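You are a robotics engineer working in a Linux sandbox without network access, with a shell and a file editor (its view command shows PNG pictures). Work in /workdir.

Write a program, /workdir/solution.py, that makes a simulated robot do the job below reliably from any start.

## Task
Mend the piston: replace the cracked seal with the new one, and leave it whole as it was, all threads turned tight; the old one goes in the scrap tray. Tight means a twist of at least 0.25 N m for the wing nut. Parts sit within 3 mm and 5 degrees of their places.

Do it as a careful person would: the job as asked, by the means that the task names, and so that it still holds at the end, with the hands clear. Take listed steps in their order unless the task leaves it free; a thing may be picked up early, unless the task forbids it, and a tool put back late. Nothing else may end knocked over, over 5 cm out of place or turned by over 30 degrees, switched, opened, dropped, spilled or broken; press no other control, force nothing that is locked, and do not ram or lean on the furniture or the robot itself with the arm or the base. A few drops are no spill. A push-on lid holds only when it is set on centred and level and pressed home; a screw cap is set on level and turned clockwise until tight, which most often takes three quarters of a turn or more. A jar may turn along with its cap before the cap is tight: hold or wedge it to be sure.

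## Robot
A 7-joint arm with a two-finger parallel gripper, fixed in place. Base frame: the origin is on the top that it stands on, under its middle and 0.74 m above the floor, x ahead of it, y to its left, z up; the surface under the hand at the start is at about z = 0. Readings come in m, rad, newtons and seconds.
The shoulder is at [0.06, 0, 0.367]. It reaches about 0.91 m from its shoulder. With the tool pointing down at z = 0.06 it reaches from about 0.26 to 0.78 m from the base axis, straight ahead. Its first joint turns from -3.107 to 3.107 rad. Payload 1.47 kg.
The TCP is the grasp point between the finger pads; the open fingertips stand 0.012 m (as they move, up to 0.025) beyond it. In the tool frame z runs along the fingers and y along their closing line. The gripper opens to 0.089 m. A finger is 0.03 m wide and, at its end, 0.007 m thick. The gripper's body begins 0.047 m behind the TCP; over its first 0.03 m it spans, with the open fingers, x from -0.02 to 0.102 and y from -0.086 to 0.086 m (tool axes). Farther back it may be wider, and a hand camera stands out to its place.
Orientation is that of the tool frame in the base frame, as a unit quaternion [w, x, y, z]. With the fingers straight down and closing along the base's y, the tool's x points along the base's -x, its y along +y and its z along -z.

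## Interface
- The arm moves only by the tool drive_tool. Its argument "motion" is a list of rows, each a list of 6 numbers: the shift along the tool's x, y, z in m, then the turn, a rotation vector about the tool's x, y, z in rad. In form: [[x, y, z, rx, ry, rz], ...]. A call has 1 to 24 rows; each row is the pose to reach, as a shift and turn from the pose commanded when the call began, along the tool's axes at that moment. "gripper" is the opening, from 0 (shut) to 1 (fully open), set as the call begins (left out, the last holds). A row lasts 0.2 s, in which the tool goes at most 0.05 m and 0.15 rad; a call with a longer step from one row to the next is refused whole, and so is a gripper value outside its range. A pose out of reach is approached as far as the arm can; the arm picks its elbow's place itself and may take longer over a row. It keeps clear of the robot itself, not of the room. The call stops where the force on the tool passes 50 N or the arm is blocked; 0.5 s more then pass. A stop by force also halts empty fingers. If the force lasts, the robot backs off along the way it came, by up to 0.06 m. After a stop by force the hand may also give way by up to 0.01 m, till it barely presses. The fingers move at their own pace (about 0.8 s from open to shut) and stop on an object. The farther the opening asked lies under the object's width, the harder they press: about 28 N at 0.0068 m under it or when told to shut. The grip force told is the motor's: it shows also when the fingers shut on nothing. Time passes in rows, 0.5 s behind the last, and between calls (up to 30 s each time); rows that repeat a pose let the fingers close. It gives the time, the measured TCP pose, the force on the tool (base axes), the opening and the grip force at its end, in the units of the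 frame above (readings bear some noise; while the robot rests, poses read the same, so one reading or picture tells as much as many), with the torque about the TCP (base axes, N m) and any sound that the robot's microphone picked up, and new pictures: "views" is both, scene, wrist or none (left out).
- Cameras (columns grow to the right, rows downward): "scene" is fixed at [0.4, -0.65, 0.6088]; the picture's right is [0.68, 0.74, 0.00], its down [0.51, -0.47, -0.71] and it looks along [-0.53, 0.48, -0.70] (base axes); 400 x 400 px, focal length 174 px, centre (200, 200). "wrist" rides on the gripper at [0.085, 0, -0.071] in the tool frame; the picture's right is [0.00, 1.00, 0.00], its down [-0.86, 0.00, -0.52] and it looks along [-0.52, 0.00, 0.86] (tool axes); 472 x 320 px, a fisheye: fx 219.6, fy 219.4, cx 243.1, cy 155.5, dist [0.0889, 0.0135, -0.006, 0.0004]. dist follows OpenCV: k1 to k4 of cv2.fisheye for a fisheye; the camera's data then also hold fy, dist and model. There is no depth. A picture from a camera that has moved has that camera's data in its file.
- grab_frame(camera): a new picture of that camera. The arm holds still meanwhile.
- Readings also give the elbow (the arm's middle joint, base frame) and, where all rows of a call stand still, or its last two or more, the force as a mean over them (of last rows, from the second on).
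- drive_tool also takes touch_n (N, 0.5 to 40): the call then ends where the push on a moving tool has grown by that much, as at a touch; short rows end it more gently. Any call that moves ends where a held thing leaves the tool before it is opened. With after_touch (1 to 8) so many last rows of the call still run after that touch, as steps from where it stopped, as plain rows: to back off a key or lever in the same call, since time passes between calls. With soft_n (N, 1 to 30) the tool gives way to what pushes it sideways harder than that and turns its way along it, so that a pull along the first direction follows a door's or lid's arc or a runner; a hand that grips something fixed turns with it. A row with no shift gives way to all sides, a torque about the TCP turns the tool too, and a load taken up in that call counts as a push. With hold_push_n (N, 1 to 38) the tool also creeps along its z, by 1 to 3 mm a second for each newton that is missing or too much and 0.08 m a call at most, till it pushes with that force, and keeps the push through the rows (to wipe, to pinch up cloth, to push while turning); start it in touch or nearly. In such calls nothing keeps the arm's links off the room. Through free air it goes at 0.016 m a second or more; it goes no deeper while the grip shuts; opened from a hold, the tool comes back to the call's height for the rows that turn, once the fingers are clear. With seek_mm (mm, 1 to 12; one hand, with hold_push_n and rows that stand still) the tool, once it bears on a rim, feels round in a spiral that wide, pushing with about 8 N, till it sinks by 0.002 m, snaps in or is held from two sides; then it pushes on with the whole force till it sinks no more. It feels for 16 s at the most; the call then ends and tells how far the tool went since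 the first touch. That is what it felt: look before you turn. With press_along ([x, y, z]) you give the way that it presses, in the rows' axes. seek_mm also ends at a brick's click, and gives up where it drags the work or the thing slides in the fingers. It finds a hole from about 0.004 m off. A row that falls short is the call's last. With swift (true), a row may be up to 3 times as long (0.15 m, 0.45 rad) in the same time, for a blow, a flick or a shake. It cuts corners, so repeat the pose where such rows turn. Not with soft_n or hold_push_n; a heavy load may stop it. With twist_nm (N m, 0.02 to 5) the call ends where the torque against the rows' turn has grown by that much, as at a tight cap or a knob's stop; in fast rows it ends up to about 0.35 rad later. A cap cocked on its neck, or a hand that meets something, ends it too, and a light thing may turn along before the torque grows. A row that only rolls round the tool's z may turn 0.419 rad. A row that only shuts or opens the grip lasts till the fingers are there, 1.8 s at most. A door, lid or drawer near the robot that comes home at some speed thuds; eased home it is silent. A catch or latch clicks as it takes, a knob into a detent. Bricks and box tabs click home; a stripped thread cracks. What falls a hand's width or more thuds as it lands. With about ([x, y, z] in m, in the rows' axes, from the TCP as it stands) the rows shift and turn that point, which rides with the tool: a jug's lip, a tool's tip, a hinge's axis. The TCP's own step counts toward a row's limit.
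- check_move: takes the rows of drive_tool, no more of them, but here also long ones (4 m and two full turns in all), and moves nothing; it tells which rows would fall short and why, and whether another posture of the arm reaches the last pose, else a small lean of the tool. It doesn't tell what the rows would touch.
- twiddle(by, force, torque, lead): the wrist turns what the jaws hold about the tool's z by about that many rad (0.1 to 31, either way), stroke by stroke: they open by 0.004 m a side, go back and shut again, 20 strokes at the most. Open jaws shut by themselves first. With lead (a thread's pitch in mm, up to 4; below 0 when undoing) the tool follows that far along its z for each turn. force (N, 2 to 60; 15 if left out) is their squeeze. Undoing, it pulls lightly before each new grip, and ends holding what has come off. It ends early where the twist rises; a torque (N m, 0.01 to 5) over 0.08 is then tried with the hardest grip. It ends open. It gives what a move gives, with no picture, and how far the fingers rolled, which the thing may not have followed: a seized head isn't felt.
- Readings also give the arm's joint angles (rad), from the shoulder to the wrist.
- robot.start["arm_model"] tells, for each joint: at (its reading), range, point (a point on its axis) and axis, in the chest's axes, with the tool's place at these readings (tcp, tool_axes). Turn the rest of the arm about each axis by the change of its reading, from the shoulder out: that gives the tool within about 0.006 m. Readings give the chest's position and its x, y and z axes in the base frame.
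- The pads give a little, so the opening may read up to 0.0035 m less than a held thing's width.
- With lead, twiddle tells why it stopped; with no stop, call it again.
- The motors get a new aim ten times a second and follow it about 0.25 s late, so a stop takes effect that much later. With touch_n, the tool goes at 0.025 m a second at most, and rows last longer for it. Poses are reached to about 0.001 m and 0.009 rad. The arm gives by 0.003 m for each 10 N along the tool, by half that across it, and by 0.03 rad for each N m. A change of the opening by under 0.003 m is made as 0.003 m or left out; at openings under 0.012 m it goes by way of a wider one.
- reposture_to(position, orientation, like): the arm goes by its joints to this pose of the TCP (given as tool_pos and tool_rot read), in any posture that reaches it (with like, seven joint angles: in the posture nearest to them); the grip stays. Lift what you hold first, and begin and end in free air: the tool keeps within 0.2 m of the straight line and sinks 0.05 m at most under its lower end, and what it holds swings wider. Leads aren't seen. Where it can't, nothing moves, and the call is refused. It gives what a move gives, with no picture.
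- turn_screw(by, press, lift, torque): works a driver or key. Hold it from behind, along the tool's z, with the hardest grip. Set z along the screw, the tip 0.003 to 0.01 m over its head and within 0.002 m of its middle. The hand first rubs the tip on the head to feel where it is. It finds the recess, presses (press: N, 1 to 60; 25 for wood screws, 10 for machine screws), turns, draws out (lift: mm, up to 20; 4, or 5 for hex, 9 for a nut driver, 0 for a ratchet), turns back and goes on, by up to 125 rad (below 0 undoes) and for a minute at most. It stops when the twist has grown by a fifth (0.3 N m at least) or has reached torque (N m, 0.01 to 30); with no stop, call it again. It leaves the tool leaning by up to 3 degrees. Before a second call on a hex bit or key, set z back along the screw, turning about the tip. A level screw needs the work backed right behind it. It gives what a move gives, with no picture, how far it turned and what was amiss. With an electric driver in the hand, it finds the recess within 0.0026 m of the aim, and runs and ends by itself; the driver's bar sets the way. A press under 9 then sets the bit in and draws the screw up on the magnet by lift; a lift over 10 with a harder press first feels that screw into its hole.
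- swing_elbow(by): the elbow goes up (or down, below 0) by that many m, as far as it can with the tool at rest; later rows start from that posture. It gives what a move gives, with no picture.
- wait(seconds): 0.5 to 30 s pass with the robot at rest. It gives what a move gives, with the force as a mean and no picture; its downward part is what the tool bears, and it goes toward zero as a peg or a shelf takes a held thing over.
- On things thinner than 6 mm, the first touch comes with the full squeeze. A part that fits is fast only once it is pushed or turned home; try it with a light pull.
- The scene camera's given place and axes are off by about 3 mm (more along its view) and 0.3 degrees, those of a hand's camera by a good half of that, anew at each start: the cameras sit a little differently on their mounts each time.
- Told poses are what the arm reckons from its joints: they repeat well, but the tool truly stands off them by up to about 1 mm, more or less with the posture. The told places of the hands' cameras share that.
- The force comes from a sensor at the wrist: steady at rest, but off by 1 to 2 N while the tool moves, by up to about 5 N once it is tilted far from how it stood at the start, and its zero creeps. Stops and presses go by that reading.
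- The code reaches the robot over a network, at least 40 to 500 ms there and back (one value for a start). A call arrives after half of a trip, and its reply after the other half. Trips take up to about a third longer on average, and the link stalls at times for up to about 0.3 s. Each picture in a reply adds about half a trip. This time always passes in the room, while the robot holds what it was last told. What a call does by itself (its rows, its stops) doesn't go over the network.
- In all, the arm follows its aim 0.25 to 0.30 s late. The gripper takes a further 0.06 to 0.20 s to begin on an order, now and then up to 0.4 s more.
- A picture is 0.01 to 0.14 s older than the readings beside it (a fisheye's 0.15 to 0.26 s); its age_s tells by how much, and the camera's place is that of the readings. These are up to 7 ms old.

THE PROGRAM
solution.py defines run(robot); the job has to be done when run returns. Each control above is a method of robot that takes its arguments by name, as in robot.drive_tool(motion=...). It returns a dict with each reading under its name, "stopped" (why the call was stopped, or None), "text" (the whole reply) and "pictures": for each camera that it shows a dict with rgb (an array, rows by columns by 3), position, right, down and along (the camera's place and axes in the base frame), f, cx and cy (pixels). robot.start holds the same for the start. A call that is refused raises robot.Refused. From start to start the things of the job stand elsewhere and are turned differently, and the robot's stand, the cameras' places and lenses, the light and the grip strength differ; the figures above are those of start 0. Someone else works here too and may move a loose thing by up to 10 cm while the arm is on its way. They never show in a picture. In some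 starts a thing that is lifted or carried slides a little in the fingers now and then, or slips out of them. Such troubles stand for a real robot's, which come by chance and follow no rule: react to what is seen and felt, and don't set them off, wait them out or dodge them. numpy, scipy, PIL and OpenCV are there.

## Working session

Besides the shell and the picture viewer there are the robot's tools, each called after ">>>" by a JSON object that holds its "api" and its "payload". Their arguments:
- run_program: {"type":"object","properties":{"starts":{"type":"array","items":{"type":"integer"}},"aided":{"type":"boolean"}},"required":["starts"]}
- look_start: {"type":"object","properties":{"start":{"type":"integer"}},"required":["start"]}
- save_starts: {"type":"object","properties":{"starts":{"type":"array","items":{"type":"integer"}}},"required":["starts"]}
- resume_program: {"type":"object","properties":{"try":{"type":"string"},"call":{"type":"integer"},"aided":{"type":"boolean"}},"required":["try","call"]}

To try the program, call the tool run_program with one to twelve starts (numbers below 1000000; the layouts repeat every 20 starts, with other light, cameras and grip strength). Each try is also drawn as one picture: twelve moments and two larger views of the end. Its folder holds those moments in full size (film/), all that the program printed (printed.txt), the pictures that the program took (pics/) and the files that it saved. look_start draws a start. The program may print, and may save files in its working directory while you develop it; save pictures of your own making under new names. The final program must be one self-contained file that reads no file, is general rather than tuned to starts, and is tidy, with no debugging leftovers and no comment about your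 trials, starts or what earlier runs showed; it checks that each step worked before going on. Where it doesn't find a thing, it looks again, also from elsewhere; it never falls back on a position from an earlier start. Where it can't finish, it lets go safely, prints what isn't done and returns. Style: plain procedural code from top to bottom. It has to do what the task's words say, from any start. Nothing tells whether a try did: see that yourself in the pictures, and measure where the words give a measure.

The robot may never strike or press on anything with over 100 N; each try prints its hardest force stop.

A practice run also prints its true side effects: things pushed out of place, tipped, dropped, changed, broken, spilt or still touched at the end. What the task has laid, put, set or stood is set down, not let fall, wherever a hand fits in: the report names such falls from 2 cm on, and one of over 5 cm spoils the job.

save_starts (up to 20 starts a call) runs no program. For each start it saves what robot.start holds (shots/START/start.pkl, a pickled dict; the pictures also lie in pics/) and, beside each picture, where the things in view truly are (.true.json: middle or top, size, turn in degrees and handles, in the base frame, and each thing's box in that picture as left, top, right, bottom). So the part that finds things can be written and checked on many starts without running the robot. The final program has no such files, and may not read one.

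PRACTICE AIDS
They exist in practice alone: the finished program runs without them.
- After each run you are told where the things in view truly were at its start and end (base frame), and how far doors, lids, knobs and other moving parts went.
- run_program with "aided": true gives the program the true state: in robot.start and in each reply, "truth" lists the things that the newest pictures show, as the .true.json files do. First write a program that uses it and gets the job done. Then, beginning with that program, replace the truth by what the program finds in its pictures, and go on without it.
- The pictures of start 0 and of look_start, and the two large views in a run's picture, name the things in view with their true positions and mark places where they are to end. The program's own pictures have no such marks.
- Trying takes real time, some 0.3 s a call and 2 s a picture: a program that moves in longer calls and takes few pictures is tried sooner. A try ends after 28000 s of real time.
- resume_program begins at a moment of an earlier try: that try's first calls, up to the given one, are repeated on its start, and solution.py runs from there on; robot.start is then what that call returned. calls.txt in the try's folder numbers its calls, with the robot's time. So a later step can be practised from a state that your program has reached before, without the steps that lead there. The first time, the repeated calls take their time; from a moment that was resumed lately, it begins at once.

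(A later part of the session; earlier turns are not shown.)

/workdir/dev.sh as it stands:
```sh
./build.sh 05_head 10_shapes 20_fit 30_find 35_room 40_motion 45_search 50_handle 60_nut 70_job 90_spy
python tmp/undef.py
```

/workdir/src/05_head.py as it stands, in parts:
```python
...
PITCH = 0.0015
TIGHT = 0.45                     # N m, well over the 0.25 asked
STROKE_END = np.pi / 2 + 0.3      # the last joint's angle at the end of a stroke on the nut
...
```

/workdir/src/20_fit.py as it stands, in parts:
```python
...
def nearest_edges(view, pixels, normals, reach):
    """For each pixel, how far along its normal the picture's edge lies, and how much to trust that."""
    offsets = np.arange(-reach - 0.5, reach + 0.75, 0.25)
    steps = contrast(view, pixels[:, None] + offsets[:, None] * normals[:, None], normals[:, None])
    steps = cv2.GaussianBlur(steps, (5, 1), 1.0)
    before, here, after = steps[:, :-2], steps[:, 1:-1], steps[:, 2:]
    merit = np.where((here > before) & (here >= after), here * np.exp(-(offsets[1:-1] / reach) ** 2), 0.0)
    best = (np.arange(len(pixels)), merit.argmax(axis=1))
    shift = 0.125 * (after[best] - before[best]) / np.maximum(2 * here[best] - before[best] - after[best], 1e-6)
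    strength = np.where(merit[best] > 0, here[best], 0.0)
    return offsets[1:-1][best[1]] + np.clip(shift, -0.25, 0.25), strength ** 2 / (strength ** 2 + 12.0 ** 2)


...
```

```bash
cd /workdir; cat src/45_search* src/50_handle*
```

```text
# ---------------------------------------------------------------- looking for things

def find_piston(job):
    """Find the piston from above; close pictures from four sides then give its place and the camera's true mount."""
    first = polar(hand(job)[0])[1]
    rise(job, SURVEY_Z)
    reposture(job, survey_pose(first, 0.42))
    for bearing in first + np.array([0.0, 0.7, -0.7, 1.4, -1.4]):
        views = survey(job, bearing)
        pose = spot_piston(views, job.mount, views[2].place)
        if pose is None:
            continue
        go(job, hover(pose[0], -2.2, HIGH_Z))
        views = look_from(job, [hover(pose[0], roll, z) for roll, z in ((-2.2, 0.21), (-0.75, 0.185), (0.75, 0.21), (2.2, 0.185))])
        mount = job.mount
        for _ in range(3):
            pose, mount, match = fit(whole_piston(), pose, views, mount, [0.005, 0.005, 0, 0, 0, 0.1] + [0.002] * 3 + [0.003] * 3,
                                     reaches=WIDE_SEARCH)
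        note("stack", pose[0], np.degrees(split(pose[1])[0]), mount, match)
        if match > 0.24:
            job.rod, job.rod_yaw, job.mount, job.least_match = pose[0], split(pose[1])[0], mount, 0.72 * match
            job.block, match = best_fit(make_rim(BLOCK_HALF, BLOCK_TOP), [(job.rod, spin(yaw)) for yaw in np.arange(0, np.pi, 0.05)],
                                 views, mount, 0.0, [0, 0, 0, 0, 0, 0.1])
            note("block", np.degrees(split(job.block[1])[0]), match)
            for part in (job.parts.nut, job.parts.weight, job.parts.spreader, job.parts.old_seal):
                part.pose = (at(job.rod, part.seat), pose[1])
            return
    raise Setback("the piston is not to be seen")


def survey_table(job, offset=0.0):
    """Look over the table round the piston: note where the tray is and what is covered, and return the pictures."""
    for turn in (0.0, 0.5, -0.5):
        views = survey(job, polar(job.rod)[1] + offset + turn)
        tray = spot_tray(views, job.mount, job.rod)
        if tray is not None:
            job.tray = tray
            job.covered = layer(views, bareness, level_grid(job.rod, 0.48, CLUTTER_GRAIN) + 0.005 * UP, job.mount) < 0.27
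            return views
    raise Setback("the scrap tray is not to be seen")


def see_on_rod(job, part):
    """Look at the rod from two sides; returns whether the part is on it, and notes how high."""
    roll = 0.9 if job.reading["joint angles"][6] > 0 else -0.9
    views = look_from(job, [hover(job.rod, roll), hover(job.rod, -roll)])
    pose = recognise(job, part, [at(job.rod, z) for z in np.arange(part.seat, ROD_TOP + 0.001, 0.002)], views, 0.0, 0.002)
    if pose is not None:
        part.pose = (at(job.rod, pose[0][2]), pose[1])
    return pose is not None


def see_at(job, part, spot):
    """Look closely at a spot from two sides, if there is room to; returns whether the part lies there, and notes how."""
    part.pose = (spot, np.eye(3))
    things = obstacles(job, part)
    away = np.arctan2(*(job.rod - spot)[1::-1])
    rolls = sorted(np.clip(roll_at(spot, away + np.array([-0.7, 0.7])), -2.6, 2.6))
    poses = [hover(spot, roll) for roll in rolls]
    part.pose = None
    if not 0.15 < polar(spot)[0] < 0.8 or min(clearance(things, pose, FULL_OPENING) for pose in poses) < 0.01:
        return False
    heights = [0.003, BLOCK_TOP] if apart(spot, job.rod) < 0.055 else [0.003]
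    part.pose = recognise(job, part, [at(spot, z) for z in heights], look_from(job, poses), 0.018, 0.004)
    if part.pose is not None and part.pose[0][2] < 0.002:
        part.pose[0][2] = 0.0
    return part.pose is not None


def find_on_table(job, part):
    """Search the table for a part, from farther round if need be."""
    part.pose = None
    others = [other.pose[0] for other in vars(job.parts).values() if other.pose is not None]
    for offset in (0.0, 0.5, -0.5):
        spots = part_spots(part, survey_table(job, offset), job.mount, job.rod)
        for spot in sorted(spots[:4], key=lambda spot: (apart(others, spot) < 0.02).any()):
            if see_at(job, part, spot):
                return
    raise Setback(f"the {part.name} is not to be seen")
# ---------------------------------------------------------------- holding a part

def holds(job, part):
    return abs(job.reading["opening"] - part.held_width) < 0.004


def grip_pose(part, yaw, width, pitch=0.0, aside=0.0):
    """The hand's pose for a grip, pitched about the closing line and set aside across it if asked."""
    rotation = hand_rotation(yaw, pitch * spin(yaw)[:, 1])
    tips = part.pose[0] + (part.tips + 0.012 * abs(pitch)) * UP + aside * spin(yaw)[:, 0]
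    return tips - tip_reach(width) * rotation[:, 2], rotation


def choose_grip(job, part):
    """The best grip as its pose, its width and whether it is the plain, upright one that the rod needs."""
    spot, yaw = part.pose[0], split(part.pose[1])[0]
    if part is job.parts.nut:
        holds_at = [(turn, width, awkward) for skew, width, awkward in
                    ((0.0, part.width, 0.0), (0.35, part.width, 0.004), (-0.35, part.width, 0.004), (np.pi / 2, 0.051, 0.004))
                    for turn in yaws_for(spot, yaw + skew, np.pi)]
    else:
        holds_at = [(turn, part.width, 0.0) for turn in yaws_for(spot)]
    things, grips = obstacles(job, part, piston=not on_rod(job, part)), []
    for turn, width, awkward in holds_at:
        for pitch, aside in [(pitch, aside) for pitch in (0.0, 0.2, -0.2, 0.4, -0.4) for aside in (0.0, 0.006, -0.006)]:
            pose, trouble = grip_pose(part, turn, width, pitch, aside), awkward + 0.01 * abs(pitch) + 0.6 * abs(aside)
            wrist = polar(pose[0] - WRIST_BACK * pose[1][:, 2])[0]
            if (trouble == 0 or not on_rod(job, part)) and (on_rod(job, part) or WRIST_REACH[0] < wrist < WRIST_REACH[1]):
                room = clearance(things, pose, width + 0.02)
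                grips.append((ease(things, pose, width + 0.02) - trouble + 0.03 * (trouble == 0 and room > 0.004),
                              room, pose, width, trouble == 0))
    _, room, pose, width, plain = max(grips, key=lambda grip: grip[0], default=(0, -1, None, None, None))
    note("grip", part.name, room, width, plain, None if pose is None else np.degrees(hand_angles(pose[1])[1]).round())
    if room < -0.004 and not on_rod(job, part):
        raise Setback(f"there is no room to take the {part.name}")
    return pose, width, plain


def fit_in_hand(job, part, view, guess):
    """The held part's pose in the tool frame as the picture shows it: it can slide and swivel between the pads."""
    pose, _, match = fit(part.shape, compose(view.tool, guess), [view], job.mount, [0.003, 0.0002, 0.003, 0, 0.1, 0],
                         axes=view.tool[1], reaches=WIDE_SEARCH)
    note("in hand", part.name, match)
    return compose(invert(view.tool), pose)


def grasp(job, part, pose, width):
    """Come down to the pose, shut the fingers and note how the part lies in them."""
    if not move(job, pose, step=0.005, touch_n=5) and hand(job)[0][2] > pose[0][2] + 0.003:
        raise Setback(f"the fingers met something on the way to the {part.name}")
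    set_opening(job, 0.0)
    part.held_width = width
    if not holds(job, part):
        raise Setback(f"the fingers did not close on the {part.name}")
    view = look(job)
    seen = fit(part.shape, part.pose, [view], job.mount, [0.001, 0.001, 0, 0, 0, 0.05 * bool(part.period)])[0]
    part.in_hand = compose(invert(view.tool), seen)
    part.in_hand[0][1] = 0.0
    part.seen_in_hand = fit_in_hand(job, part, view, part.in_hand)


def check_grip(job, part):
    """Make sure that the part is still held, and follow it if it has slid."""
    if not holds(job, part):
        raise Setback(f"the {part.name} slipped out of the fingers")
    seen = fit_in_hand(job, part, look(job), part.seen_in_hand)
    slide = compose(seen, invert(part.seen_in_hand))
    note("check", part.name, seen[0] - part.seen_in_hand[0], Rotation.from_matrix(slide[1]).as_rotvec())
    if np.linalg.norm(seen[0] - part.seen_in_hand[0]) > 0.001 or Rotation.from_matrix(slide[1]).magnitude() > 0.04:
        part.in_hand, part.seen_in_hand = compose(slide, part.in_hand), seen


def held_pose(job, part):
    return compose(hand(job), part.in_hand)


def hand_for(part, point, yaw):
    """The hand's pose that holds the part at this point and yaw, as upright as the reach allows."""
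    return compose((point, Rotation.from_rotvec(lean_at(point)).as_matrix() @ spin(yaw)), invert(part.in_hand))


def yaw_in_hand(part):
    return split(np.diag([-1.0, 1.0, -1.0]) @ part.in_hand[1])[0]


def roomiest_yaw(job, part, point, yaws):
    """Of these yaws of the hand, the one with most room to set the held part at the point; returns the part's yaw."""
    things = obstacles(job, part, piston=apart(point, job.rod) > 0.003)
    return max(yaws + yaw_in_hand(part), key=lambda yaw: ease(things, hand_for(part, point, yaw), part.held_width + 0.012))


def feel_down(job, part, z, step=0.0007, force=2.5):
    """Lower the held part to this height at most; returns whether it touched something."""
    touched = not shift(job, (z - held_pose(job, part)[0][2]) * UP, step=step, touch_n=force)
    if not holds(job, part):
        raise Setback(f"the {part.name} slipped out of the fingers")
    return touched


def let_go(job, part, point):
    """Leave the part at this point: open a little and rise clear."""
    part.pose, part.in_hand = (point, spin(split(held_pose(job, part)[1])[0])), None
    set_opening(job, part.held_width + 0.012)
    shift(job, 0.03 * UP, step=0.01)


# ---------------------------------------------------------------- taking and placing

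def set_down(job, part, point, yaw):
    """Set the held part down gently on what lies at this point."""
    travel(job, hand_for(part, point + 0.035 * UP, yaw))
    check_grip(job, part)
    if not move(job, hand_for(part, point + (0.007 + 0.03 * np.linalg.norm(lean_at(point))) * UP, yaw), step=0.005, touch_n=4):
        raise Setback(f"the {part.name} could not be lowered to its place")
    if not feel_down(job, part, point[2] - 0.01):
        raise Setback(f"the {part.name} met nothing to stand on")
    note("set down", part.name, held_pose(job, part)[0])
    let_go(job, part, at(held_pose(job, part)[0], point[2]))


def park(job, part):
    spot = parking_spot(job)
    set_down(job, part, spot, roomiest_yaw(job, part, spot, yaws_for(spot)))


def pick_up(job, part):
    """Take the part from the table, after a last look from just above it; from an awkward place it is first moved clear."""
    for _ in range(3):
        (position, rotation), width, _ = choose_grip(job, part)
        travel(job, (position + 0.05 * UP, rotation), gripper=min(1.0, (width + 0.03) / FULL_OPENING))
        seen = recognise(job, part, [part.pose[0]], [look(job)], 0.006)
        if seen is None:
            raise Setback(f"the {part.name} is not where it was")
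        part.pose = seen
        pose, width, plain = choose_grip(job, part)
        above = (pose[0] + 0.028 * UP, pose[1])
        approach = go if Rotation.from_matrix(rotation.T @ pose[1]).magnitude() < 0.3 else travel
        approach(job, above, gripper=min(1.0, (width + 0.02) / FULL_OPENING))
        grasp(job, part, pose, width)
        rise(job, CARRY_Z)
        if plain:
            return
        park(job, part)
    raise Setback(f"the {part.name} cannot be gripped upright")


def grasp_on_rod(job, part, pose):
    travel(job, (at(pose[0], max(pose[0][2] + 0.025, 0.15)), pose[1]), gripper=min(1.0, (part.width + 0.02) / FULL_OPENING))
    grasp(job, part, pose, part.width)


def lift_off(job, part):
    """Take the part off the rod."""
    grasp_on_rod(job, part, choose_grip(job, part)[0])
    if not shift(job, (CARRY_Z - hand(job)[0][2]) * UP, step=0.005, touch_n=25):
        raise Setback(f"the {part.name} " + ("does not come off the rod" if holds(job, part) else "slipped out of the fingers"))


def find_hole(job, part, yaw, depth):
    """Feel the held part onto the rod: its end is tapered, so the search circles the spot where the part sank lowest."""
    travel(job, hand_for(part, at(job.rod, ROD_TOP + 0.025), yaw))
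    middle, lowest, misses, snug = job.rod, np.inf, 0, part is job.parts.new_seal
    for _ in range(24):
        spot = middle + spin(2.4 * misses) @ [0.0007 * np.sqrt(misses), 0.0, 0.0]
        go(job, hand_for(part, at(spot, ROD_TOP + 0.008), yaw), step=0.01)
        check_grip(job, part)
        go(job, hand_for(part, at(spot, ROD_TOP + 0.003), yaw), step=0.003)
        feel_down(job, part, ROD_TOP - (0.013 if snug else 0.008), step=0.0005, force=14 if snug else 3)
        foot = held_pose(job, part)[0]
        note("probe", part.name, spot - job.rod, foot - job.rod, job.reading["ft_force"])
        if foot[2] < ROD_TOP - depth:
            return
        middle, lowest, misses = (foot, foot[2], 1) if foot[2] < lowest - 0.0005 else (middle, lowest, misses + 1)
    raise Setback(f"the {part.name} does not go onto the rod")


def slide_home(job, part, yaw):
    """Slide the held part down the rod until it is seated, and leave it there."""
    move(job, hand_for(part, at(job.rod, part.seat + 0.004), yaw), step=0.002, touch_n=6)
    feel_down(job, part, part.seat - 0.006, force=max(15 - job.reading["ft_force"][2], 5) if part is job.parts.new_seal else 3)
    note("seated", part.name, held_pose(job, part)[0] - job.rod, job.reading["ft_force"])
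    let_go(job, part, at(job.rod, part.seat))
```

```bash
cd /workdir; cat src/60_nut* src/70_job* src/90_spy*
```

```text
# ---------------------------------------------------------------- the wing nut

def turn_nut(job, angle, step=0.14, **options):
    """Turn the held nut (anticlockwise if positive) and follow its thread; returns whether nothing stopped it."""
    count = int(np.ceil(abs(angle) / step))
    row = -angle / count * np.array([0, 0, PITCH / (2 * np.pi), 0, 0, 1.0])
    before = hand_angles(hand(job)[1])[0]
    done = all(drive(job, np.outer(np.arange(1, min(count - k, 24) + 1), row), **options) for k in range(0, count, 24))
    turned = angle if done else angle / 2 + wrap(hand_angles(hand(job)[1])[0] - before - angle / 2)
    nut = job.parts.nut
    nut.pose = (nut.pose[0] + turned / (2 * np.pi) * PITCH * UP, spin(turned) @ nut.pose[1])
    if not holds(job, nut):
        raise Setback("the wing nut slipped out of the fingers")
    return done


def regrip_nut(job, roll):
    """Take the nut on the rod by its hub, wings between the pads, with the last joint as near this roll as may be."""
    nut = job.parts.nut
    wanted = roll_at(job.rod, roll)
    pose = grip_pose(nut, wanted + wrap(split(nut.pose[1])[0] - wanted, np.pi), nut.width)
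    if np.linalg.norm(hand(job)[0] - pose[0]) > 0.01:
        travel(job, (pose[0] + 0.025 * UP, pose[1]), gripper=SWING_OPENING / FULL_OPENING)
    else:
        set_opening(job, SWING_OPENING)
    go(job, pose, step=0.01)
    set_opening(job, 0.0)
    nut.held_width = nut.width
    if not holds(job, nut):
        raise Setback("the fingers did not close on the wing nut")


def roll_now(job):
    return roll_at(job.rod, hand_angles(hand(job)[1])[0])


def nut_is_free(job):
    """A light pull tells whether the thread holds the nut; a free nut is set back on the rod's end."""
    free = shift(job, 0.005 * UP, step=0.0005, touch_n=4)
    if free:
        shift(job, -0.005 * UP, step=0.0007, touch_n=2.5)
    return free


def unscrew(job):
    """Turn the nut off the thread and leave it resting on the rod's end."""
    nut = job.parts.nut
    for _ in range(24):
        regrip_nut(job, STROKE_END - 0.6)
        turn_nut(job, roll_now(job) + STROKE_END)
        if nut.pose[0][2] > THREAD_START - PITCH / 2 and nut_is_free(job):
            set_opening(job, SWING_OPENING)
            shift(job, 0.03 * UP, step=0.01)
            seen = recognise(job, nut, [at(job.rod, THREAD_START)], [look(job)], 0.0)
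            if seen is None:
                raise Setback("the wing nut does not rest on the rod's end")
            nut.pose = seen
            return
    raise Setback("the wing nut does not come off")


def start_nut(job):
    """Set the held nut on the rod's end and give it its first turn."""
    nut = job.parts.nut
    yaw = roll_at(job.rod, -1.1) + yaw_in_hand(nut)
    find_hole(job, nut, yaw, 0.002)
    nut.pose, nut.in_hand = (at(job.rod, THREAD_START), spin(yaw)), None
    turn_nut(job, roll_now(job) - STROKE_END)


def screw_down(job):
    """Run the nut down its thread and tighten it."""
    nut = job.parts.nut
    for stroke in range(20):
        regrip_nut(job, 0.6 - STROKE_END)
        ran = turn_nut(job, roll_now(job) - STROKE_END, step=0.14 if nut.pose[0][2] > nut.seat + PITCH else 0.06, twist_nm=0.1)
        note("do up", nut.pose[0][2], job.reading["opening"], job.reading["moment"], job.reading["ft_force"], ran)
        if stroke == 1 and ran and nut_is_free(job):
            raise Setback("the wing nut has not taken the thread")
        if not ran and nut.pose[0][2] < nut.seat + 2 * PITCH:
            break
    twists = [0.0]
    while min(twists[-2:]) < TIGHT:
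        if len(twists) > 200:
            raise Setback("the wing nut does not get tight")
        if roll_now(job) > 2.5:
            regrip_nut(job, 0.6 - STROKE_END)
        turn_nut(job, -0.08 if twists[-1] < 0.1 else -0.04 if twists[-1] < 0.3 else -0.015, step=0.02)
        twists.append(job.reading["moment"][2])
    note("tight", np.round(twists, 2).tolist())
    set_opening(job, SWING_OPENING)
    rise(job, CARRY_Z)
# ---------------------------------------------------------------- the steps of the job

def take(job, part):
    if not on_rod(job, part):
        return pick_up(job, part)
    if part is job.parts.nut:
        unscrew(job)
    lift_off(job, part)


def lay_aside(job, part):
    if on_rod(job, part) or in_tray(job, part.pose[0], 0.0):
        take(job, part)
        park(job, part)


def lies_in_tray(job, part):
    return part.pose[0][2] < TRAY_RIM / 2 and in_tray(job, part.pose[0], 0.006 - part.radius)


def scrap(job, part):
    """Set the part down in the tray, which is looked at again on arrival, and see that it lies there."""
    survey_table(job)
    if not lies_in_tray(job, part):
        take(job, part)
        middle = at(job.tray[0], TRAY_FLOOR)
        yaw = roomiest_yaw(job, part, middle, yaws_for(middle, split(job.tray[1])[0] + np.pi / 2, np.pi))
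        travel(job, hand_for(part, middle + 0.06 * UP, yaw))
        _, match = best_fit(make_rim(TRAY_HALF, TRAY_RIM), [job.tray], [look(job)], job.mount, 0.004, [0.003, 0.003, 0, 0, 0, 0.03])
        note("tray again", match)
        if match < 0.6 * job.least_match:
            raise Setback("the scrap tray is not where it was")
        set_down(job, part, middle, yaw)
    if not (see_at(job, part, part.pose[0]) and lies_in_tray(job, part)):
        raise Setback(f"the {part.name} is not in the scrap tray")


def fit_on(job, part):
    """Put the part on the rod and see that it is home; one that sits high or askew is gripped anew and pressed."""
    if not on_rod(job, part):
        pick_up(job, part)
        yaw = roomiest_yaw(job, part, at(job.rod, part.seat), yaws_for(job.rod, job.rod_yaw - yaw_in_hand(part), part.period))
        find_hole(job, part, yaw, 0.005)
        slide_home(job, part, yaw)
        job.last_roll = roll_now(job)
    for allowed in (0.0012, 0.0018, 0.0025):
        if not see_on_rod(job, part):
            raise Setback(f"the {part.name} is not on the rod")
        askew = wrap(split(part.pose[1])[0] - job.rod_yaw, part.period) if part.period else 0.0
        if part.pose[0][2] < part.seat + allowed + (0.0 if part is job.parts.new_seal else 0.0015) and abs(askew) < 0.06:
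            return
        job.last_roll -= np.copysign(np.pi / 2, job.last_roll)
        grasp_on_rod(job, part, grip_pose(part, roll_at(job.rod, job.last_roll), part.width))
        slide_home(job, part, split(held_pose(job, part)[1])[0] - askew)
    raise Setback(f"the {part.name} does not sit home")


def screw_on(job, nut):
    if on_rod(job, nut) and nut.pose[0][2] > THREAD_START + 0.0015:
        lift_off(job, nut)
        park(job, nut)
    if not on_rod(job, nut):
        pick_up(job, nut)
        start_nut(job)
    screw_down(job)
    if not see_on_rod(job, nut) or nut.pose[0][2] > nut.seat + 0.0025:
        raise Setback("the wing nut is not down on the valve weight")


def free_hand(job, part):
    """Get the hand empty and up: a part that is still held is set down on the table."""
    if part.in_hand is not None and holds(job, part):
        if shift(job, max(CARRY_Z - hand(job)[0][2], 0.0) * UP, step=0.005, touch_n=25):
            survey_table(job)
            return park(job, part)
    part.in_hand = None
    set_opening(job, max(job.reading["opening"] + 0.012, part.width + 0.012))
    rise(job, CARRY_Z)


def persist(job, step, part):
    """Do a step; after each setback the part is looked for anew."""
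    for attempt in range(10):
        try:
            if attempt:
                free_hand(job, part)
                if not see_on_rod(job, part):
                    find_on_table(job, part)
            return step(job, part)
        except (Setback, job.robot.Refused) as setback:
            print(f"Setback: {setback}.")
            note("SETBACK", setback)
    raise Setback(f"the {part.name} could not be handled")


def run(robot):
    start, parts = robot.start, make_parts()
    job = SimpleNamespace(robot=robot, reading=start, parts=parts, mount=np.zeros(6), covered=None, last_roll=0.0,
                          bracket=pose_of(start)[1] @ CAMERA_IN_HAND @ camera_axes(start["pictures"]["wrist"]))
    steps = [(lay_aside, parts.nut), (lay_aside, parts.weight), (lay_aside, parts.spreader), (scrap, parts.old_seal),
             (fit_on, parts.new_seal), (fit_on, parts.spreader), (fit_on, parts.weight), (screw_on, parts.nut)]
    try:
        find_piston(job)
        find_on_table(job, parts.new_seal)
        while steps:
            note("=====", steps[0][0].__name__, steps[0][1].name)
            persist(job, *steps[0])
            steps.pop(0)
        print("The piston is mended.")
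    except (Setback, robot.Refused) as setback:
        print(f"Stopped: {setback}. Not done:", ", ".join(f"{step.__name__} {part.name}" for step, part in steps))
    rise(job, HIGH_Z)
import pickle, time, traceback
LOG = open("log.txt", "w", buffering=1)
RECORD = []
TRUTH = {}
TAG = ["start"]


def note(*items):
    def short(x):
        if isinstance(x, np.ndarray): return str(np.round(x * 1000, 1))
        if isinstance(x, float): return "%.4f" % x
        return str(x).replace("array", "")
    if items[0] == "=====": TAG[0] = items[1] + " " + items[2]
    if items[0] == "stack": RECORD.append(("mount", 0, dict(mount=items[3], rod=items[1])))
    print(*[short(x) for x in items], file=LOG)


class Spy:
    def __init__(self, robot):
        self.robot, self.start, self.Refused, self.calls = robot, robot.start, robot.Refused, 0
        self.take(robot.start)

    def take(self, r):
        for t in r.get("truth", []):
            if "centre" in t:
                old = TRUTH.get(t["name"])
                TRUTH[t["name"]] = t
                if old and (np.abs(np.array(old["centre"]) - t["centre"]).max() > 0.0015 or abs(old["tilt"] - t["tilt"]) > 1):
                    inhand = (np.array(t["centre"]) - pose_of(r)[0]) @ pose_of(r)[1]
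                    note("      truth", t["name"], t["centre"], t["yaw"], t["tilt"], inhand if np.linalg.norm(inhand) < 0.06 else "")
        if r.get("pictures"):
            RECORD.append((TAG[0], self.calls, {k: v for k, v in r.items() if k != "arm_model"}))

    def __getattr__(self, name):
        def call(**kw):
            r = getattr(self.robot, name)(**kw)
            self.calls += 1
            extra = [l for l in r["text"].split("\n") if l.split(":")[0] not in ('time_s', 'tool_pos', 'tool_rot', 'ft_force', 'moment', 'opening', 'gripper_force', 'joint angles', 'elbow', "joints allow a turn about the tool's z of", 'chest position', 'chest axes', 'mean force')]
            extra = " ".join(extra).replace("the force on the tool changed by as much as was asked; the commanded pose now lies on the row's line, as far along as the tool got", "TOUCH")
            if "tool_pos" in r:
                print("   #%d" % self.calls, name[:5], r["time_s"], np.round(pose_of(r)[0] * 1000, 1), "y%.0f" % np.degrees(hand_angles(pose_of(r)[1])[0]), r["opening"], r["ft_force"], r["moment"][2], extra[:200], file=LOG)
            self.take(r)
            return r
        return call


plain_run = run


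def run(robot):
    try:
        plain_run(Spy(robot))
    except Exception:
        note(traceback.format_exc()); print(traceback.format_exc()[-200:])
    note("cpu", time.process_time())
    pickle.dump(RECORD, open("record.pkl", "wb"))
```

```bash
cd /workdir; sed -i 's/^TIGHT = 0.45 /TIGHT = 0.55 /' src/05_head.py; python - <<'E'
import re
p='src/20_fit.py'; s=open(p).read()
s=s.replace("    shift = 0.125 * (after","    finer = 0.125 * (after").replace("np.clip(shift, -0.25, 0.25)","np.clip(finer, -0.25, 0.25)")
open(p,'w').write(s)
E
./dev.sh; cat tmp/lib.py; ls runs | tail -8
```

```text
built 1206 lines
unused top set()
import pickle,sys,glob,os
for f in ('05_head','10_shapes','20_fit'): exec(open(f'/workdir/src/{f}.py').read())
from PIL import Image, ImageDraw
def load(run):
    R=pickle.load(open((f'/workdir/runs/{run}record.pkl' if run.endswith('/') else glob.glob(f'/workdir/runs/{run}*/record.pkl')[0]),'rb'))
    st=R[0][2]; bracket=(pose_of(st)[1]@CAMERA_IN_HAND)@camera_axes(st['pictures']['wrist'])
    mount=np.zeros(6); out=[]; rod=None
    for tag,n,r in R:
        if tag=='mount': mount=r['mount']; rod=r['rod']; continue
        if 'wrist' in r['pictures'] and 'tool_pos' in r:
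            v=make_view(r['pictures']['wrist'],r,bracket); v.tag=tag; v.n=n; v.truth={t['name']:t for t in r.get('truth',[]) if 'centre' in t}; v.r=r; out.append(v)
    return out,mount,rod
def img(view,scale=1,gamma=1.0):
    im=Image.fromarray(np.uint8(255*(np.clip(view.rgb,0,255)/255)**gamma)); im=im.resize((int(im.width*scale),int(im.height*scale)),Image.BICUBIC)
    ImageDraw.Draw(im).text((3,3),f'{view.tag} #{view.n}',fill=(255,0,255)); return im
def overlay(shape,pose,view,mount,size=110,scale=5,dots=True):
    pts,n=outline(shape,pose,view,mount); px=project(view,placed(pose,pts if len(pts) else shape.points),mount); c=np.round((px.min(0)+px.max(0))/2).astype(int)-size//2
    im=Image.fromarray(np.uint8(255*(view.rgb/255)**0.7)).crop((c[0],c[1],c[0]+size,c[1]+size)).resize((int(size*scale),)*2,Image.BICUBIC); d=ImageDraw.Draw(im)
    if dots:
        for p in (px-c+0.5)*scale: d.ellipse([p[0]-.7,p[1]-.7,p[0]+.7,p[1]+.7],fill=(255,0,0))
    return im
def tile(ims,cols,out='/workdir/tmp/a.png'):
    w=max(i.width for i in ims);h=max(i.height for i in ims)
    M=Image.new('RGB',(w*cols,h*((len(ims)+cols-1)//cols)))
    for k,i in enumerate(ims): M.paste(i,((k%cols)*w,(k//cols)*h))
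    M.save(out)
def tpose(t): return at(t['centre'],t['foot_top_z'][0]), spin(np.radians(t['yaw']))
RUNS=['014_start0/','013_start1/','013_start2/','013_start3/','013_start4/','013_start5/','013_start6/','013_start7/','014_start8/','014_start9/','014_start10/','014_start11/','013_start12/','014_start13/','014_start14/','014_start15/','014_start16/','014_start17/','014_start18/','014_start19/']
def truth_at(V,k):
    T={}
    for v in V[:k+1]: T.update(v.truth)
    return T
014_start8
014_start9
015_start9
016_start13
017_start0
017_start12
017_start13
017_start6
```

View /workdir/start0/pics/000_scene.png

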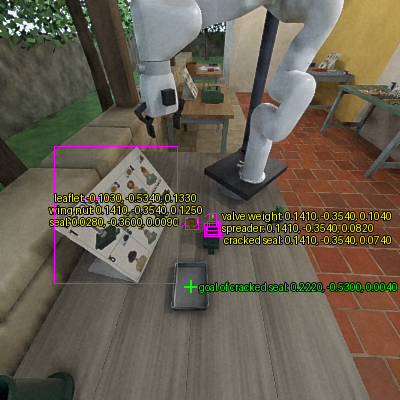

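>>> {"api": "run_program", "payload": {"starts": [21,22,23,24,25,27,28,29,30,31,34,35], "aided": true}}

```text
start 21: the program ran to its end; ended at 953 s after 405 calls; force stops 0; side effects: none; picture: runs/018_start21/film.png
truly, at the start (base frame, m): piston body middle [0.283, -0.424, 0.059], turned 135.0 degrees; seal middle [0.269, -0.282, 0.009], turned -99.0 degrees; spreader middle [0.283, -0.424, 0.082], turned 135.0 degrees; valve weight middle [0.283, -0.424, 0.104], turned 135.0 degrees; wing nut middle [0.283, -0.424, 0.125], turned 135.0 degrees; cracked seal middle [0.283, -0.424, 0.074], turned 135.0 degrees; scrap tray top [0.459, -0.391, 0.004], turned 96.0 degrees; leaflet middle [0.134, -0.7, 0.133], turned 136.0 degrees
truly, at the end (base frame, m): seal middle [0.283, -0.424, 0.074], turned -161.0 degrees; spreader middle [0.283, -0.425, 0.082], turned -166.0 degrees; valve weight middle [0.283, -0.425, 0.104], turned 133.0 degrees; wing nut middle [0.283, -0.424, 0.125], turned 161.0 degrees; cracked seal middle [0.457, -0.395, 0.013], turned -159.0 degrees; scrap tray top [0.459, -0.391, 0.004], turned 96.0 degrees; scrap tray middle [0.459, -0.391, 0.016], turned 96.0 degrees; leaflet middle [0.134, -0.7, 0.133], turned 136.0 degrees; frog middle [0.396, -0.141, 0.038], turned 147.0 degrees
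Setback: the fingers did not close on the spreader.
The piston is mended.

start 22: the program ran to its end; ended at 829 s after 372 calls; force stops 0; side effects: none; picture: runs/018_start22/film.png
truly, at the start (base frame, m): piston body middle [0.141, -0.424, 0.059], turned 135.0 degrees; seal middle [0.271, -0.346, 0.009], turned 146.0 degrees; spreader middle [0.141, -0.424, 0.082], turned 135.0 degrees; valve weight middle [0.141, -0.424, 0.104], turned 135.0 degrees; wing nut middle [0.141, -0.424, 0.125], turned 135.0 degrees; cracked seal middle [0.141, -0.424, 0.074], turned 135.0 degrees; scrap tray top [0.127, -0.572, 0.004], turned 128.0 degrees; frog middle [0.255, -0.141, 0.038], turned 147.0 degrees
truly, at the end (base frame, m): seal middle [0.141, -0.424, 0.074], turned 130.0 degrees; spreader middle [0.141, -0.424, 0.082], turned -165.0 degrees; valve weight middle [0.142, -0.424, 0.104], turned 131.0 degrees; wing nut middle [0.141, -0.424, 0.125], turned 142.0 degrees; cracked seal middle [0.125, -0.572, 0.013], turned -112.0 degrees; scrap tray top [0.127, -0.572, 0.004], turned 128.0 degrees; scrap tray middle [0.127, -0.572, 0.016], turned 128.0 degrees; leaflet middle [-0.065, -0.69, 0.133], turned 143.0 degrees; frog middle [0.255, -0.141, 0.038], turned 147.0 degrees
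The piston is mended.

start 23: the program ran to its end; ended at 847 s after 407 calls; force stops 0; side effects: none; picture: runs/018_start23/film.png
truly, at the start (base frame, m): seal middle [0.251, 0.235, 0.009], turned -157.0 degrees; spreader middle [0.45, 0.1, 0.082], turned -180.0 degrees; valve weight middle [0.45, 0.1, 0.104], turned -180.0 degrees; wing nut middle [0.45, 0.1, 0.125], turned -180.0 degrees; cracked seal middle [0.45, 0.1, 0.074], turned 180.0 degrees; scrap tray top [0.648, 0.149, 0.004], turned 173.0 degrees; frog middle [0.33, 0.38, 0.038], turned -168.0 degrees
truly, at the end (base frame, m): seal middle [0.45, 0.099, 0.074], turned -157.0 degrees; spreader middle [0.45, 0.1, 0.082], turned 119.0 degrees; valve weight middle [0.45, 0.1, 0.104], turned 160.0 degrees; wing nut middle [0.45, 0.1, 0.125], turned -125.0 degrees; cracked seal middle [0.646, 0.149, 0.013], turned -113.0 degrees; scrap tray top [0.648, 0.149, 0.004], turned 173.0 degrees; leaflet middle [0.384, -0.147, 0.133], turned -169.0 degrees; scrap tray middle [0.648, 0.149, 0.016], turned 173.0 degrees; frog middle [0.33, 0.38, 0.038], turned -168.0 degrees
Setback: the valve weight is not where it was.
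The piston is mended.

start 24: the program ran to its end; ended at 818 s after 395 calls; force stops 0; side effects: none; picture: runs/018_start24/film.png
truly, at the start (base frame, m): seal middle [0.221, -0.255, 0.009], turned 176.0 degrees; spreader middle [0.35, -0.2, 0.082], turned -180.0 degrees; valve weight middle [0.35, -0.2, 0.104], turned -180.0 degrees; wing nut middle [0.35, -0.2, 0.125], turned -180.0 degrees; cracked seal middle [0.35, -0.2, 0.074], turned -180.0 degrees; scrap tray top [0.512, -0.25, 0.004], turned 153.0 degrees; leaflet middle [0.36, -0.494, 0.133], turned 173.0 degrees; scrap tray middle [0.512, -0.25, 0.016], turned 153.0 degrees
truly, at the end (base frame, m): seal middle [0.35, -0.2, 0.074], turned -64.0 degrees; spreader middle [0.35, -0.2, 0.082], turned -120.0 degrees; valve weight middle [0.35, -0.2, 0.104], turned 179.0 degrees; wing nut middle [0.35, -0.2, 0.125], turned -174.0 degrees; cracked seal middle [0.507, -0.249, 0.013], turned 93.0 degrees; scrap tray top [0.512, -0.25, 0.004], turned 153.0 degrees; scrap tray middle [0.512, -0.25, 0.016], turned 153.0 degrees; leaflet middle [0.36, -0.494, 0.133], turned 173.0 degrees; frog middle [0.23, 0.08, 0.038], turned -168.0 degrees
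Setback: the fingers did not close on the spreader.
The piston is mended.

start 25: the program ran to its end; ended at 869 s after 447 calls; force stops 0; side effects: none; picture: runs/018_start25/film.png
truly, at the start (base frame, m): piston body middle [0.177, -0.248, 0.059], turned 135.0 degrees; seal middle [0.078, -0.275, 0.009], turned -29.0 degrees; spreader middle [0.177, -0.248, 0.082], turned 135.0 degrees; valve weight middle [0.177, -0.248, 0.104], turned 135.0 degrees; wing nut middle [0.177, -0.248, 0.125], turned 135.0 degrees; cracked seal middle [0.177, -0.248, 0.074], turned 135.0 degrees; scrap tray top [0.289, -0.399, 0.004], turned 131.0 degrees; leaflet middle [0.038, -0.536, 0.133], turned 150.0 degrees; scrap tray middle [0.289, -0.399, 0.016], turned 131.0 degrees
truly, at the end (base frame, m): seal middle [0.176, -0.247, 0.074], turned 14.0 degrees; spreader middle [0.177, -0.248, 0.082], turned 14.0 degrees; valve weight middle [0.177, -0.248, 0.104], turned 133.0 degrees; wing nut middle [0.177, -0.248, 0.125], turned -19.0 degrees; cracked seal middle [0.285, -0.398, 0.013], turned 55.0 degrees; scrap tray top [0.289, -0.399, 0.004], turned 131.0 degrees; scrap tray middle [0.289, -0.399, 0.016], turned 131.0 degrees; leaflet middle [0.038, -0.536, 0.133], turned 150.0 degrees; frog middle [0.29, 0.035, 0.038], turned 147.0 degrees
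Setback: the spreader slipped out of the fingers.
Setback: the spreader slipped out of the fingers.
The piston is mended.

start 27: the program ran to its end; ended at 864 s after 370 calls; force stops 0; side effects: none; picture: runs/018_start27/film.png
truly, at the start (base frame, m): piston body middle [0.141, -0.495, 0.059], turned 135.0 degrees; seal middle [0.068, -0.439, 0.009], turned 66.0 degrees; spreader middle [0.141, -0.495, 0.082], turned 135.0 degrees; valve weight middle [0.141, -0.495, 0.104], turned 135.0 degrees; wing nut middle [0.141, -0.495, 0.125], turned 135.0 degrees; cracked seal middle [0.141, -0.495, 0.074], turned 135.0 degrees; scrap tray top [0.316, -0.634, 0.004], turned 121.0 degrees
truly, at the end (base frame, m): seal middle [0.141, -0.495, 0.074], turned -145.0 degrees; spreader middle [0.141, -0.496, 0.082], turned 133.0 degrees; valve weight middle [0.141, -0.495, 0.104], turned 134.0 degrees; wing nut middle [0.141, -0.495, 0.125], turned 143.0 degrees; cracked seal middle [0.312, -0.632, 0.013], turned 61.0 degrees; scrap tray top [0.316, -0.634, 0.004], turned 121.0 degrees; leaflet middle [-0.028, -0.685, 0.133], turned 131.0 degrees; scrap tray middle [0.316, -0.634, 0.016], turned 121.0 degrees; frog middle [0.255, -0.212, 0.038], turned 147.0 degrees
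The piston is mended.

start 28: the program ran to its end; ended at 817 s after 368 calls; force stops 0; side effects: none; picture: runs/018_start28/film.png
truly, at the start (base frame, m): seal middle [0.006, -0.303, 0.009], turned 1.0 degrees; spreader middle [0.106, -0.389, 0.082], turned 135.0 degrees; valve weight middle [0.106, -0.389, 0.104], turned 135.0 degrees; wing nut middle [0.106, -0.389, 0.125], turned 135.0 degrees; cracked seal middle [0.106, -0.389, 0.074], turned 135.0 degrees; scrap tray top [0.297, -0.428, 0.004], turned 110.0 degrees; scrap tray middle [0.297, -0.428, 0.016], turned 110.0 degrees; leaflet middle [-0.045, -0.637, 0.133], turned 144.0 degrees
truly, at the end (base frame, m): seal middle [0.106, -0.388, 0.074], turned 16.0 degrees; spreader middle [0.106, -0.389, 0.082], turned 135.0 degrees; valve weight middle [0.107, -0.389, 0.104], turned 134.0 degrees; wing nut middle [0.106, -0.389, 0.125], turned 141.0 degrees; cracked seal middle [0.294, -0.425, 0.013], turned -116.0 degrees; scrap tray top [0.297, -0.428, 0.004], turned 110.0 degrees; leaflet middle [-0.045, -0.637, 0.133], turned 144.0 degrees; scrap tray middle [0.297, -0.428, 0.016], turned 110.0 degrees; frog middle [0.219, -0.106, 0.038], turned 147.0 degrees
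The piston is mended.

start 29: the program ran to its end; ended at 1985 s after 935 calls; force stops 4, the hardest at 152 N; side effects: none; picture: runs/018_start29/film.png
truly, at the start (base frame, m): seal middle [0.274, -0.403, 0.009], turned -117.0 degrees; spreader middle [0.106, -0.389, 0.082], turned 135.0 degrees; valve weight middle [0.106, -0.389, 0.104], turned 135.0 degrees; wing nut middle [0.106, -0.389, 0.125], turned 135.0 degrees; cracked seal middle [0.106, -0.389, 0.074], turned 135.0 degrees; scrap tray top [0.338, -0.538, 0.004], turned 151.0 degrees
truly, at the end (base frame, m): seal middle [0.106, -0.388, 0.075], turned -133.0 degrees; valve weight middle [0.106, -0.389, 0.104], turned -150.0 degrees; cracked seal middle [0.335, -0.539, 0.013], turned 106.0 degrees; scrap tray top [0.338, -0.538, 0.004], turned 151.0 degrees; leaflet middle [-0.083, -0.771, 0.133], turned 135.0 degrees
Setback: the wing nut slipped out of the fingers.
Setback: the wing nut is not to be seen.
Setback: the wing nut is not to be seen.
Setback: the wing nut is not to be seen.
Setback: the wing nut is not to be seen.
Setback: the wing nut is not to be seen.
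Setback: the wing nut is not to be seen.
Setback: the hand did not get where it was sent.
Setback: the hand did not get where it was sent.
Setback: the hand did not get where it was sent.
Stopped: the wing nut could not be handled. Not done: screw_on wing nut

start 30: the program ran to its end; ended at 936 s after 374 calls; force stops 0; side effects: none; picture: runs/018_start30/film.png
truly, at the start (base frame, m): piston body middle [0.071, -0.424, 0.059], turned 135.0 degrees; seal middle [0.029, -0.305, 0.009], turned 84.0 degrees; spreader middle [0.071, -0.424, 0.082], turned 135.0 degrees; valve weight middle [0.071, -0.424, 0.104], turned 135.0 degrees; wing nut middle [0.071, -0.424, 0.125], turned 135.0 degrees; cracked seal middle [0.071, -0.424, 0.074], turned 135.0 degrees; scrap tray top [0.244, -0.624, 0.004], turned 107.0 degrees; leaflet middle [-0.18, -0.575, 0.133], turned 151.0 degrees
truly, at the end (base frame, m): seal middle [0.071, -0.424, 0.074], turned 129.0 degrees; spreader middle [0.071, -0.424, 0.082], turned 135.0 degrees; valve weight middle [0.071, -0.425, 0.104], turned 135.0 degrees; wing nut middle [0.071, -0.424, 0.125], turned -46.0 degrees; cracked seal middle [0.244, -0.626, 0.013], turned 62.0 degrees; scrap tray top [0.244, -0.624, 0.004], turned 107.0 degrees; leaflet middle [-0.18, -0.575, 0.133], turned 151.0 degrees; scrap tray middle [0.244, -0.624, 0.016], turned 107.0 degrees; frog middle [0.184, -0.141, 0.038], turned 147.0 degrees
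The piston is mended.

start 31: the program ran to its end; ended at 991 s after 394 calls; force stops 0; side effects: none; picture: runs/018_start31/film.png
truly, at the start (base frame, m): piston body middle [0.283, -0.424, 0.059], turned 135.0 degrees; seal middle [0.27, -0.304, 0.009], turned -53.0 degrees; spreader middle [0.283, -0.424, 0.082], turned 135.0 degrees; valve weight middle [0.283, -0.424, 0.104], turned 135.0 degrees; wing nut middle [0.283, -0.424, 0.125], turned 135.0 degrees; cracked seal middle [0.283, -0.424, 0.074], turned 135.0 degrees; scrap tray top [0.476, -0.564, 0.004], turned 147.0 degrees; frog middle [0.396, -0.142, 0.038], turned 147.0 degrees
truly, at the end (base frame, m): seal middle [0.283, -0.424, 0.074], turned 6.0 degrees; spreader middle [0.283, -0.425, 0.082], turned 134.0 degrees; valve weight middle [0.283, -0.424, 0.104], turned -100.0 degrees; wing nut middle [0.283, -0.424, 0.125], turned 165.0 degrees; cracked seal middle [0.472, -0.564, 0.013], turned 72.0 degrees; scrap tray top [0.476, -0.564, 0.004], turned 147.0 degrees; leaflet middle [0.135, -0.649, 0.133], turned 141.0 degrees; scrap tray middle [0.476, -0.564, 0.016], turned 147.0 degrees; frog middle [0.396, -0.142, 0.038], turned 147.0 degrees
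Setback: the hand did not get where it was sent.
The piston is mended.

start 34: the program ran to its end; ended at 770 s after 373 calls; force stops 0; side effects: none; picture: runs/018_start34/film.png
truly, at the start (base frame, m): piston body middle [0.212, -0.354, 0.059], turned 135.0 degrees; seal middle [0.131, -0.26, 0.009], turned -163.0 degrees; spreader middle [0.212, -0.354, 0.082], turned 135.0 degrees; valve weight middle [0.212, -0.354, 0.104], turned 135.0 degrees; wing nut middle [0.212, -0.354, 0.125], turned 135.0 degrees; cracked seal middle [0.212, -0.354, 0.074], turned 135.0 degrees; scrap tray top [0.387, -0.402, 0.004], turned 102.0 degrees; frog middle [0.325, -0.071, 0.038], turned 147.0 degrees; scrap tray middle [0.387, -0.402, 0.016], turned 102.0 degrees
truly, at the end (base frame, m): seal middle [0.212, -0.353, 0.074], turned -134.0 degrees; spreader middle [0.213, -0.354, 0.082], turned 134.0 degrees; valve weight middle [0.212, -0.354, 0.104], turned 89.0 degrees; wing nut middle [0.212, -0.354, 0.125], turned 156.0 degrees; cracked seal middle [0.383, -0.398, 0.013], turned -152.0 degrees; scrap tray top [0.387, -0.402, 0.004], turned 102.0 degrees; leaflet middle [0.067, -0.458, 0.133], turned 143.0 degrees; scrap tray middle [0.387, -0.402, 0.016], turned 102.0 degrees; frog middle [0.325, -0.071, 0.038], turned 147.0 degrees
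The piston is mended.

start 35: the program ran to its end; ended at 848 s after 399 calls; force stops 0; side effects: none; picture: runs/018_start35/film.png
truly, at the start (base frame, m): piston body middle [0.141, -0.283, 0.059], turned 135.0 degrees; seal middle [0.282, -0.254, 0.009], turned 38.0 degrees; spreader middle [0.141, -0.283, 0.082], turned 135.0 degrees; valve weight middle [0.141, -0.283, 0.104], turned 135.0 degrees; wing nut middle [0.141, -0.283, 0.125], turned 135.0 degrees; cracked seal middle [0.141, -0.283, 0.074], turned 135.0 degrees; scrap tray top [0.304, -0.416, 0.004], turned 138.0 degrees; leaflet middle [-0.006, -0.454, 0.133], turned 118.0 degrees
truly, at the end (base frame, m): seal middle [0.142, -0.283, 0.074], turned 38.0 degrees; spreader middle [0.141, -0.283, 0.082], turned -105.0 degrees; valve weight middle [0.142, -0.283, 0.104], turned -120.0 degrees; wing nut middle [0.141, -0.283, 0.125], turned 148.0 degrees; cracked seal middle [0.303, -0.417, 0.013], turned 78.0 degrees; scrap tray top [0.304, -0.416, 0.004], turned 138.0 degrees; leaflet middle [-0.006, -0.454, 0.133], turned 118.0 degrees; scrap tray middle [0.304, -0.416, 0.016], turned 138.0 degrees; frog middle [0.255, 0.0, 0.038], turned 147.0 degrees
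Setback: the spreader is not where it was.
The piston is mended.
```

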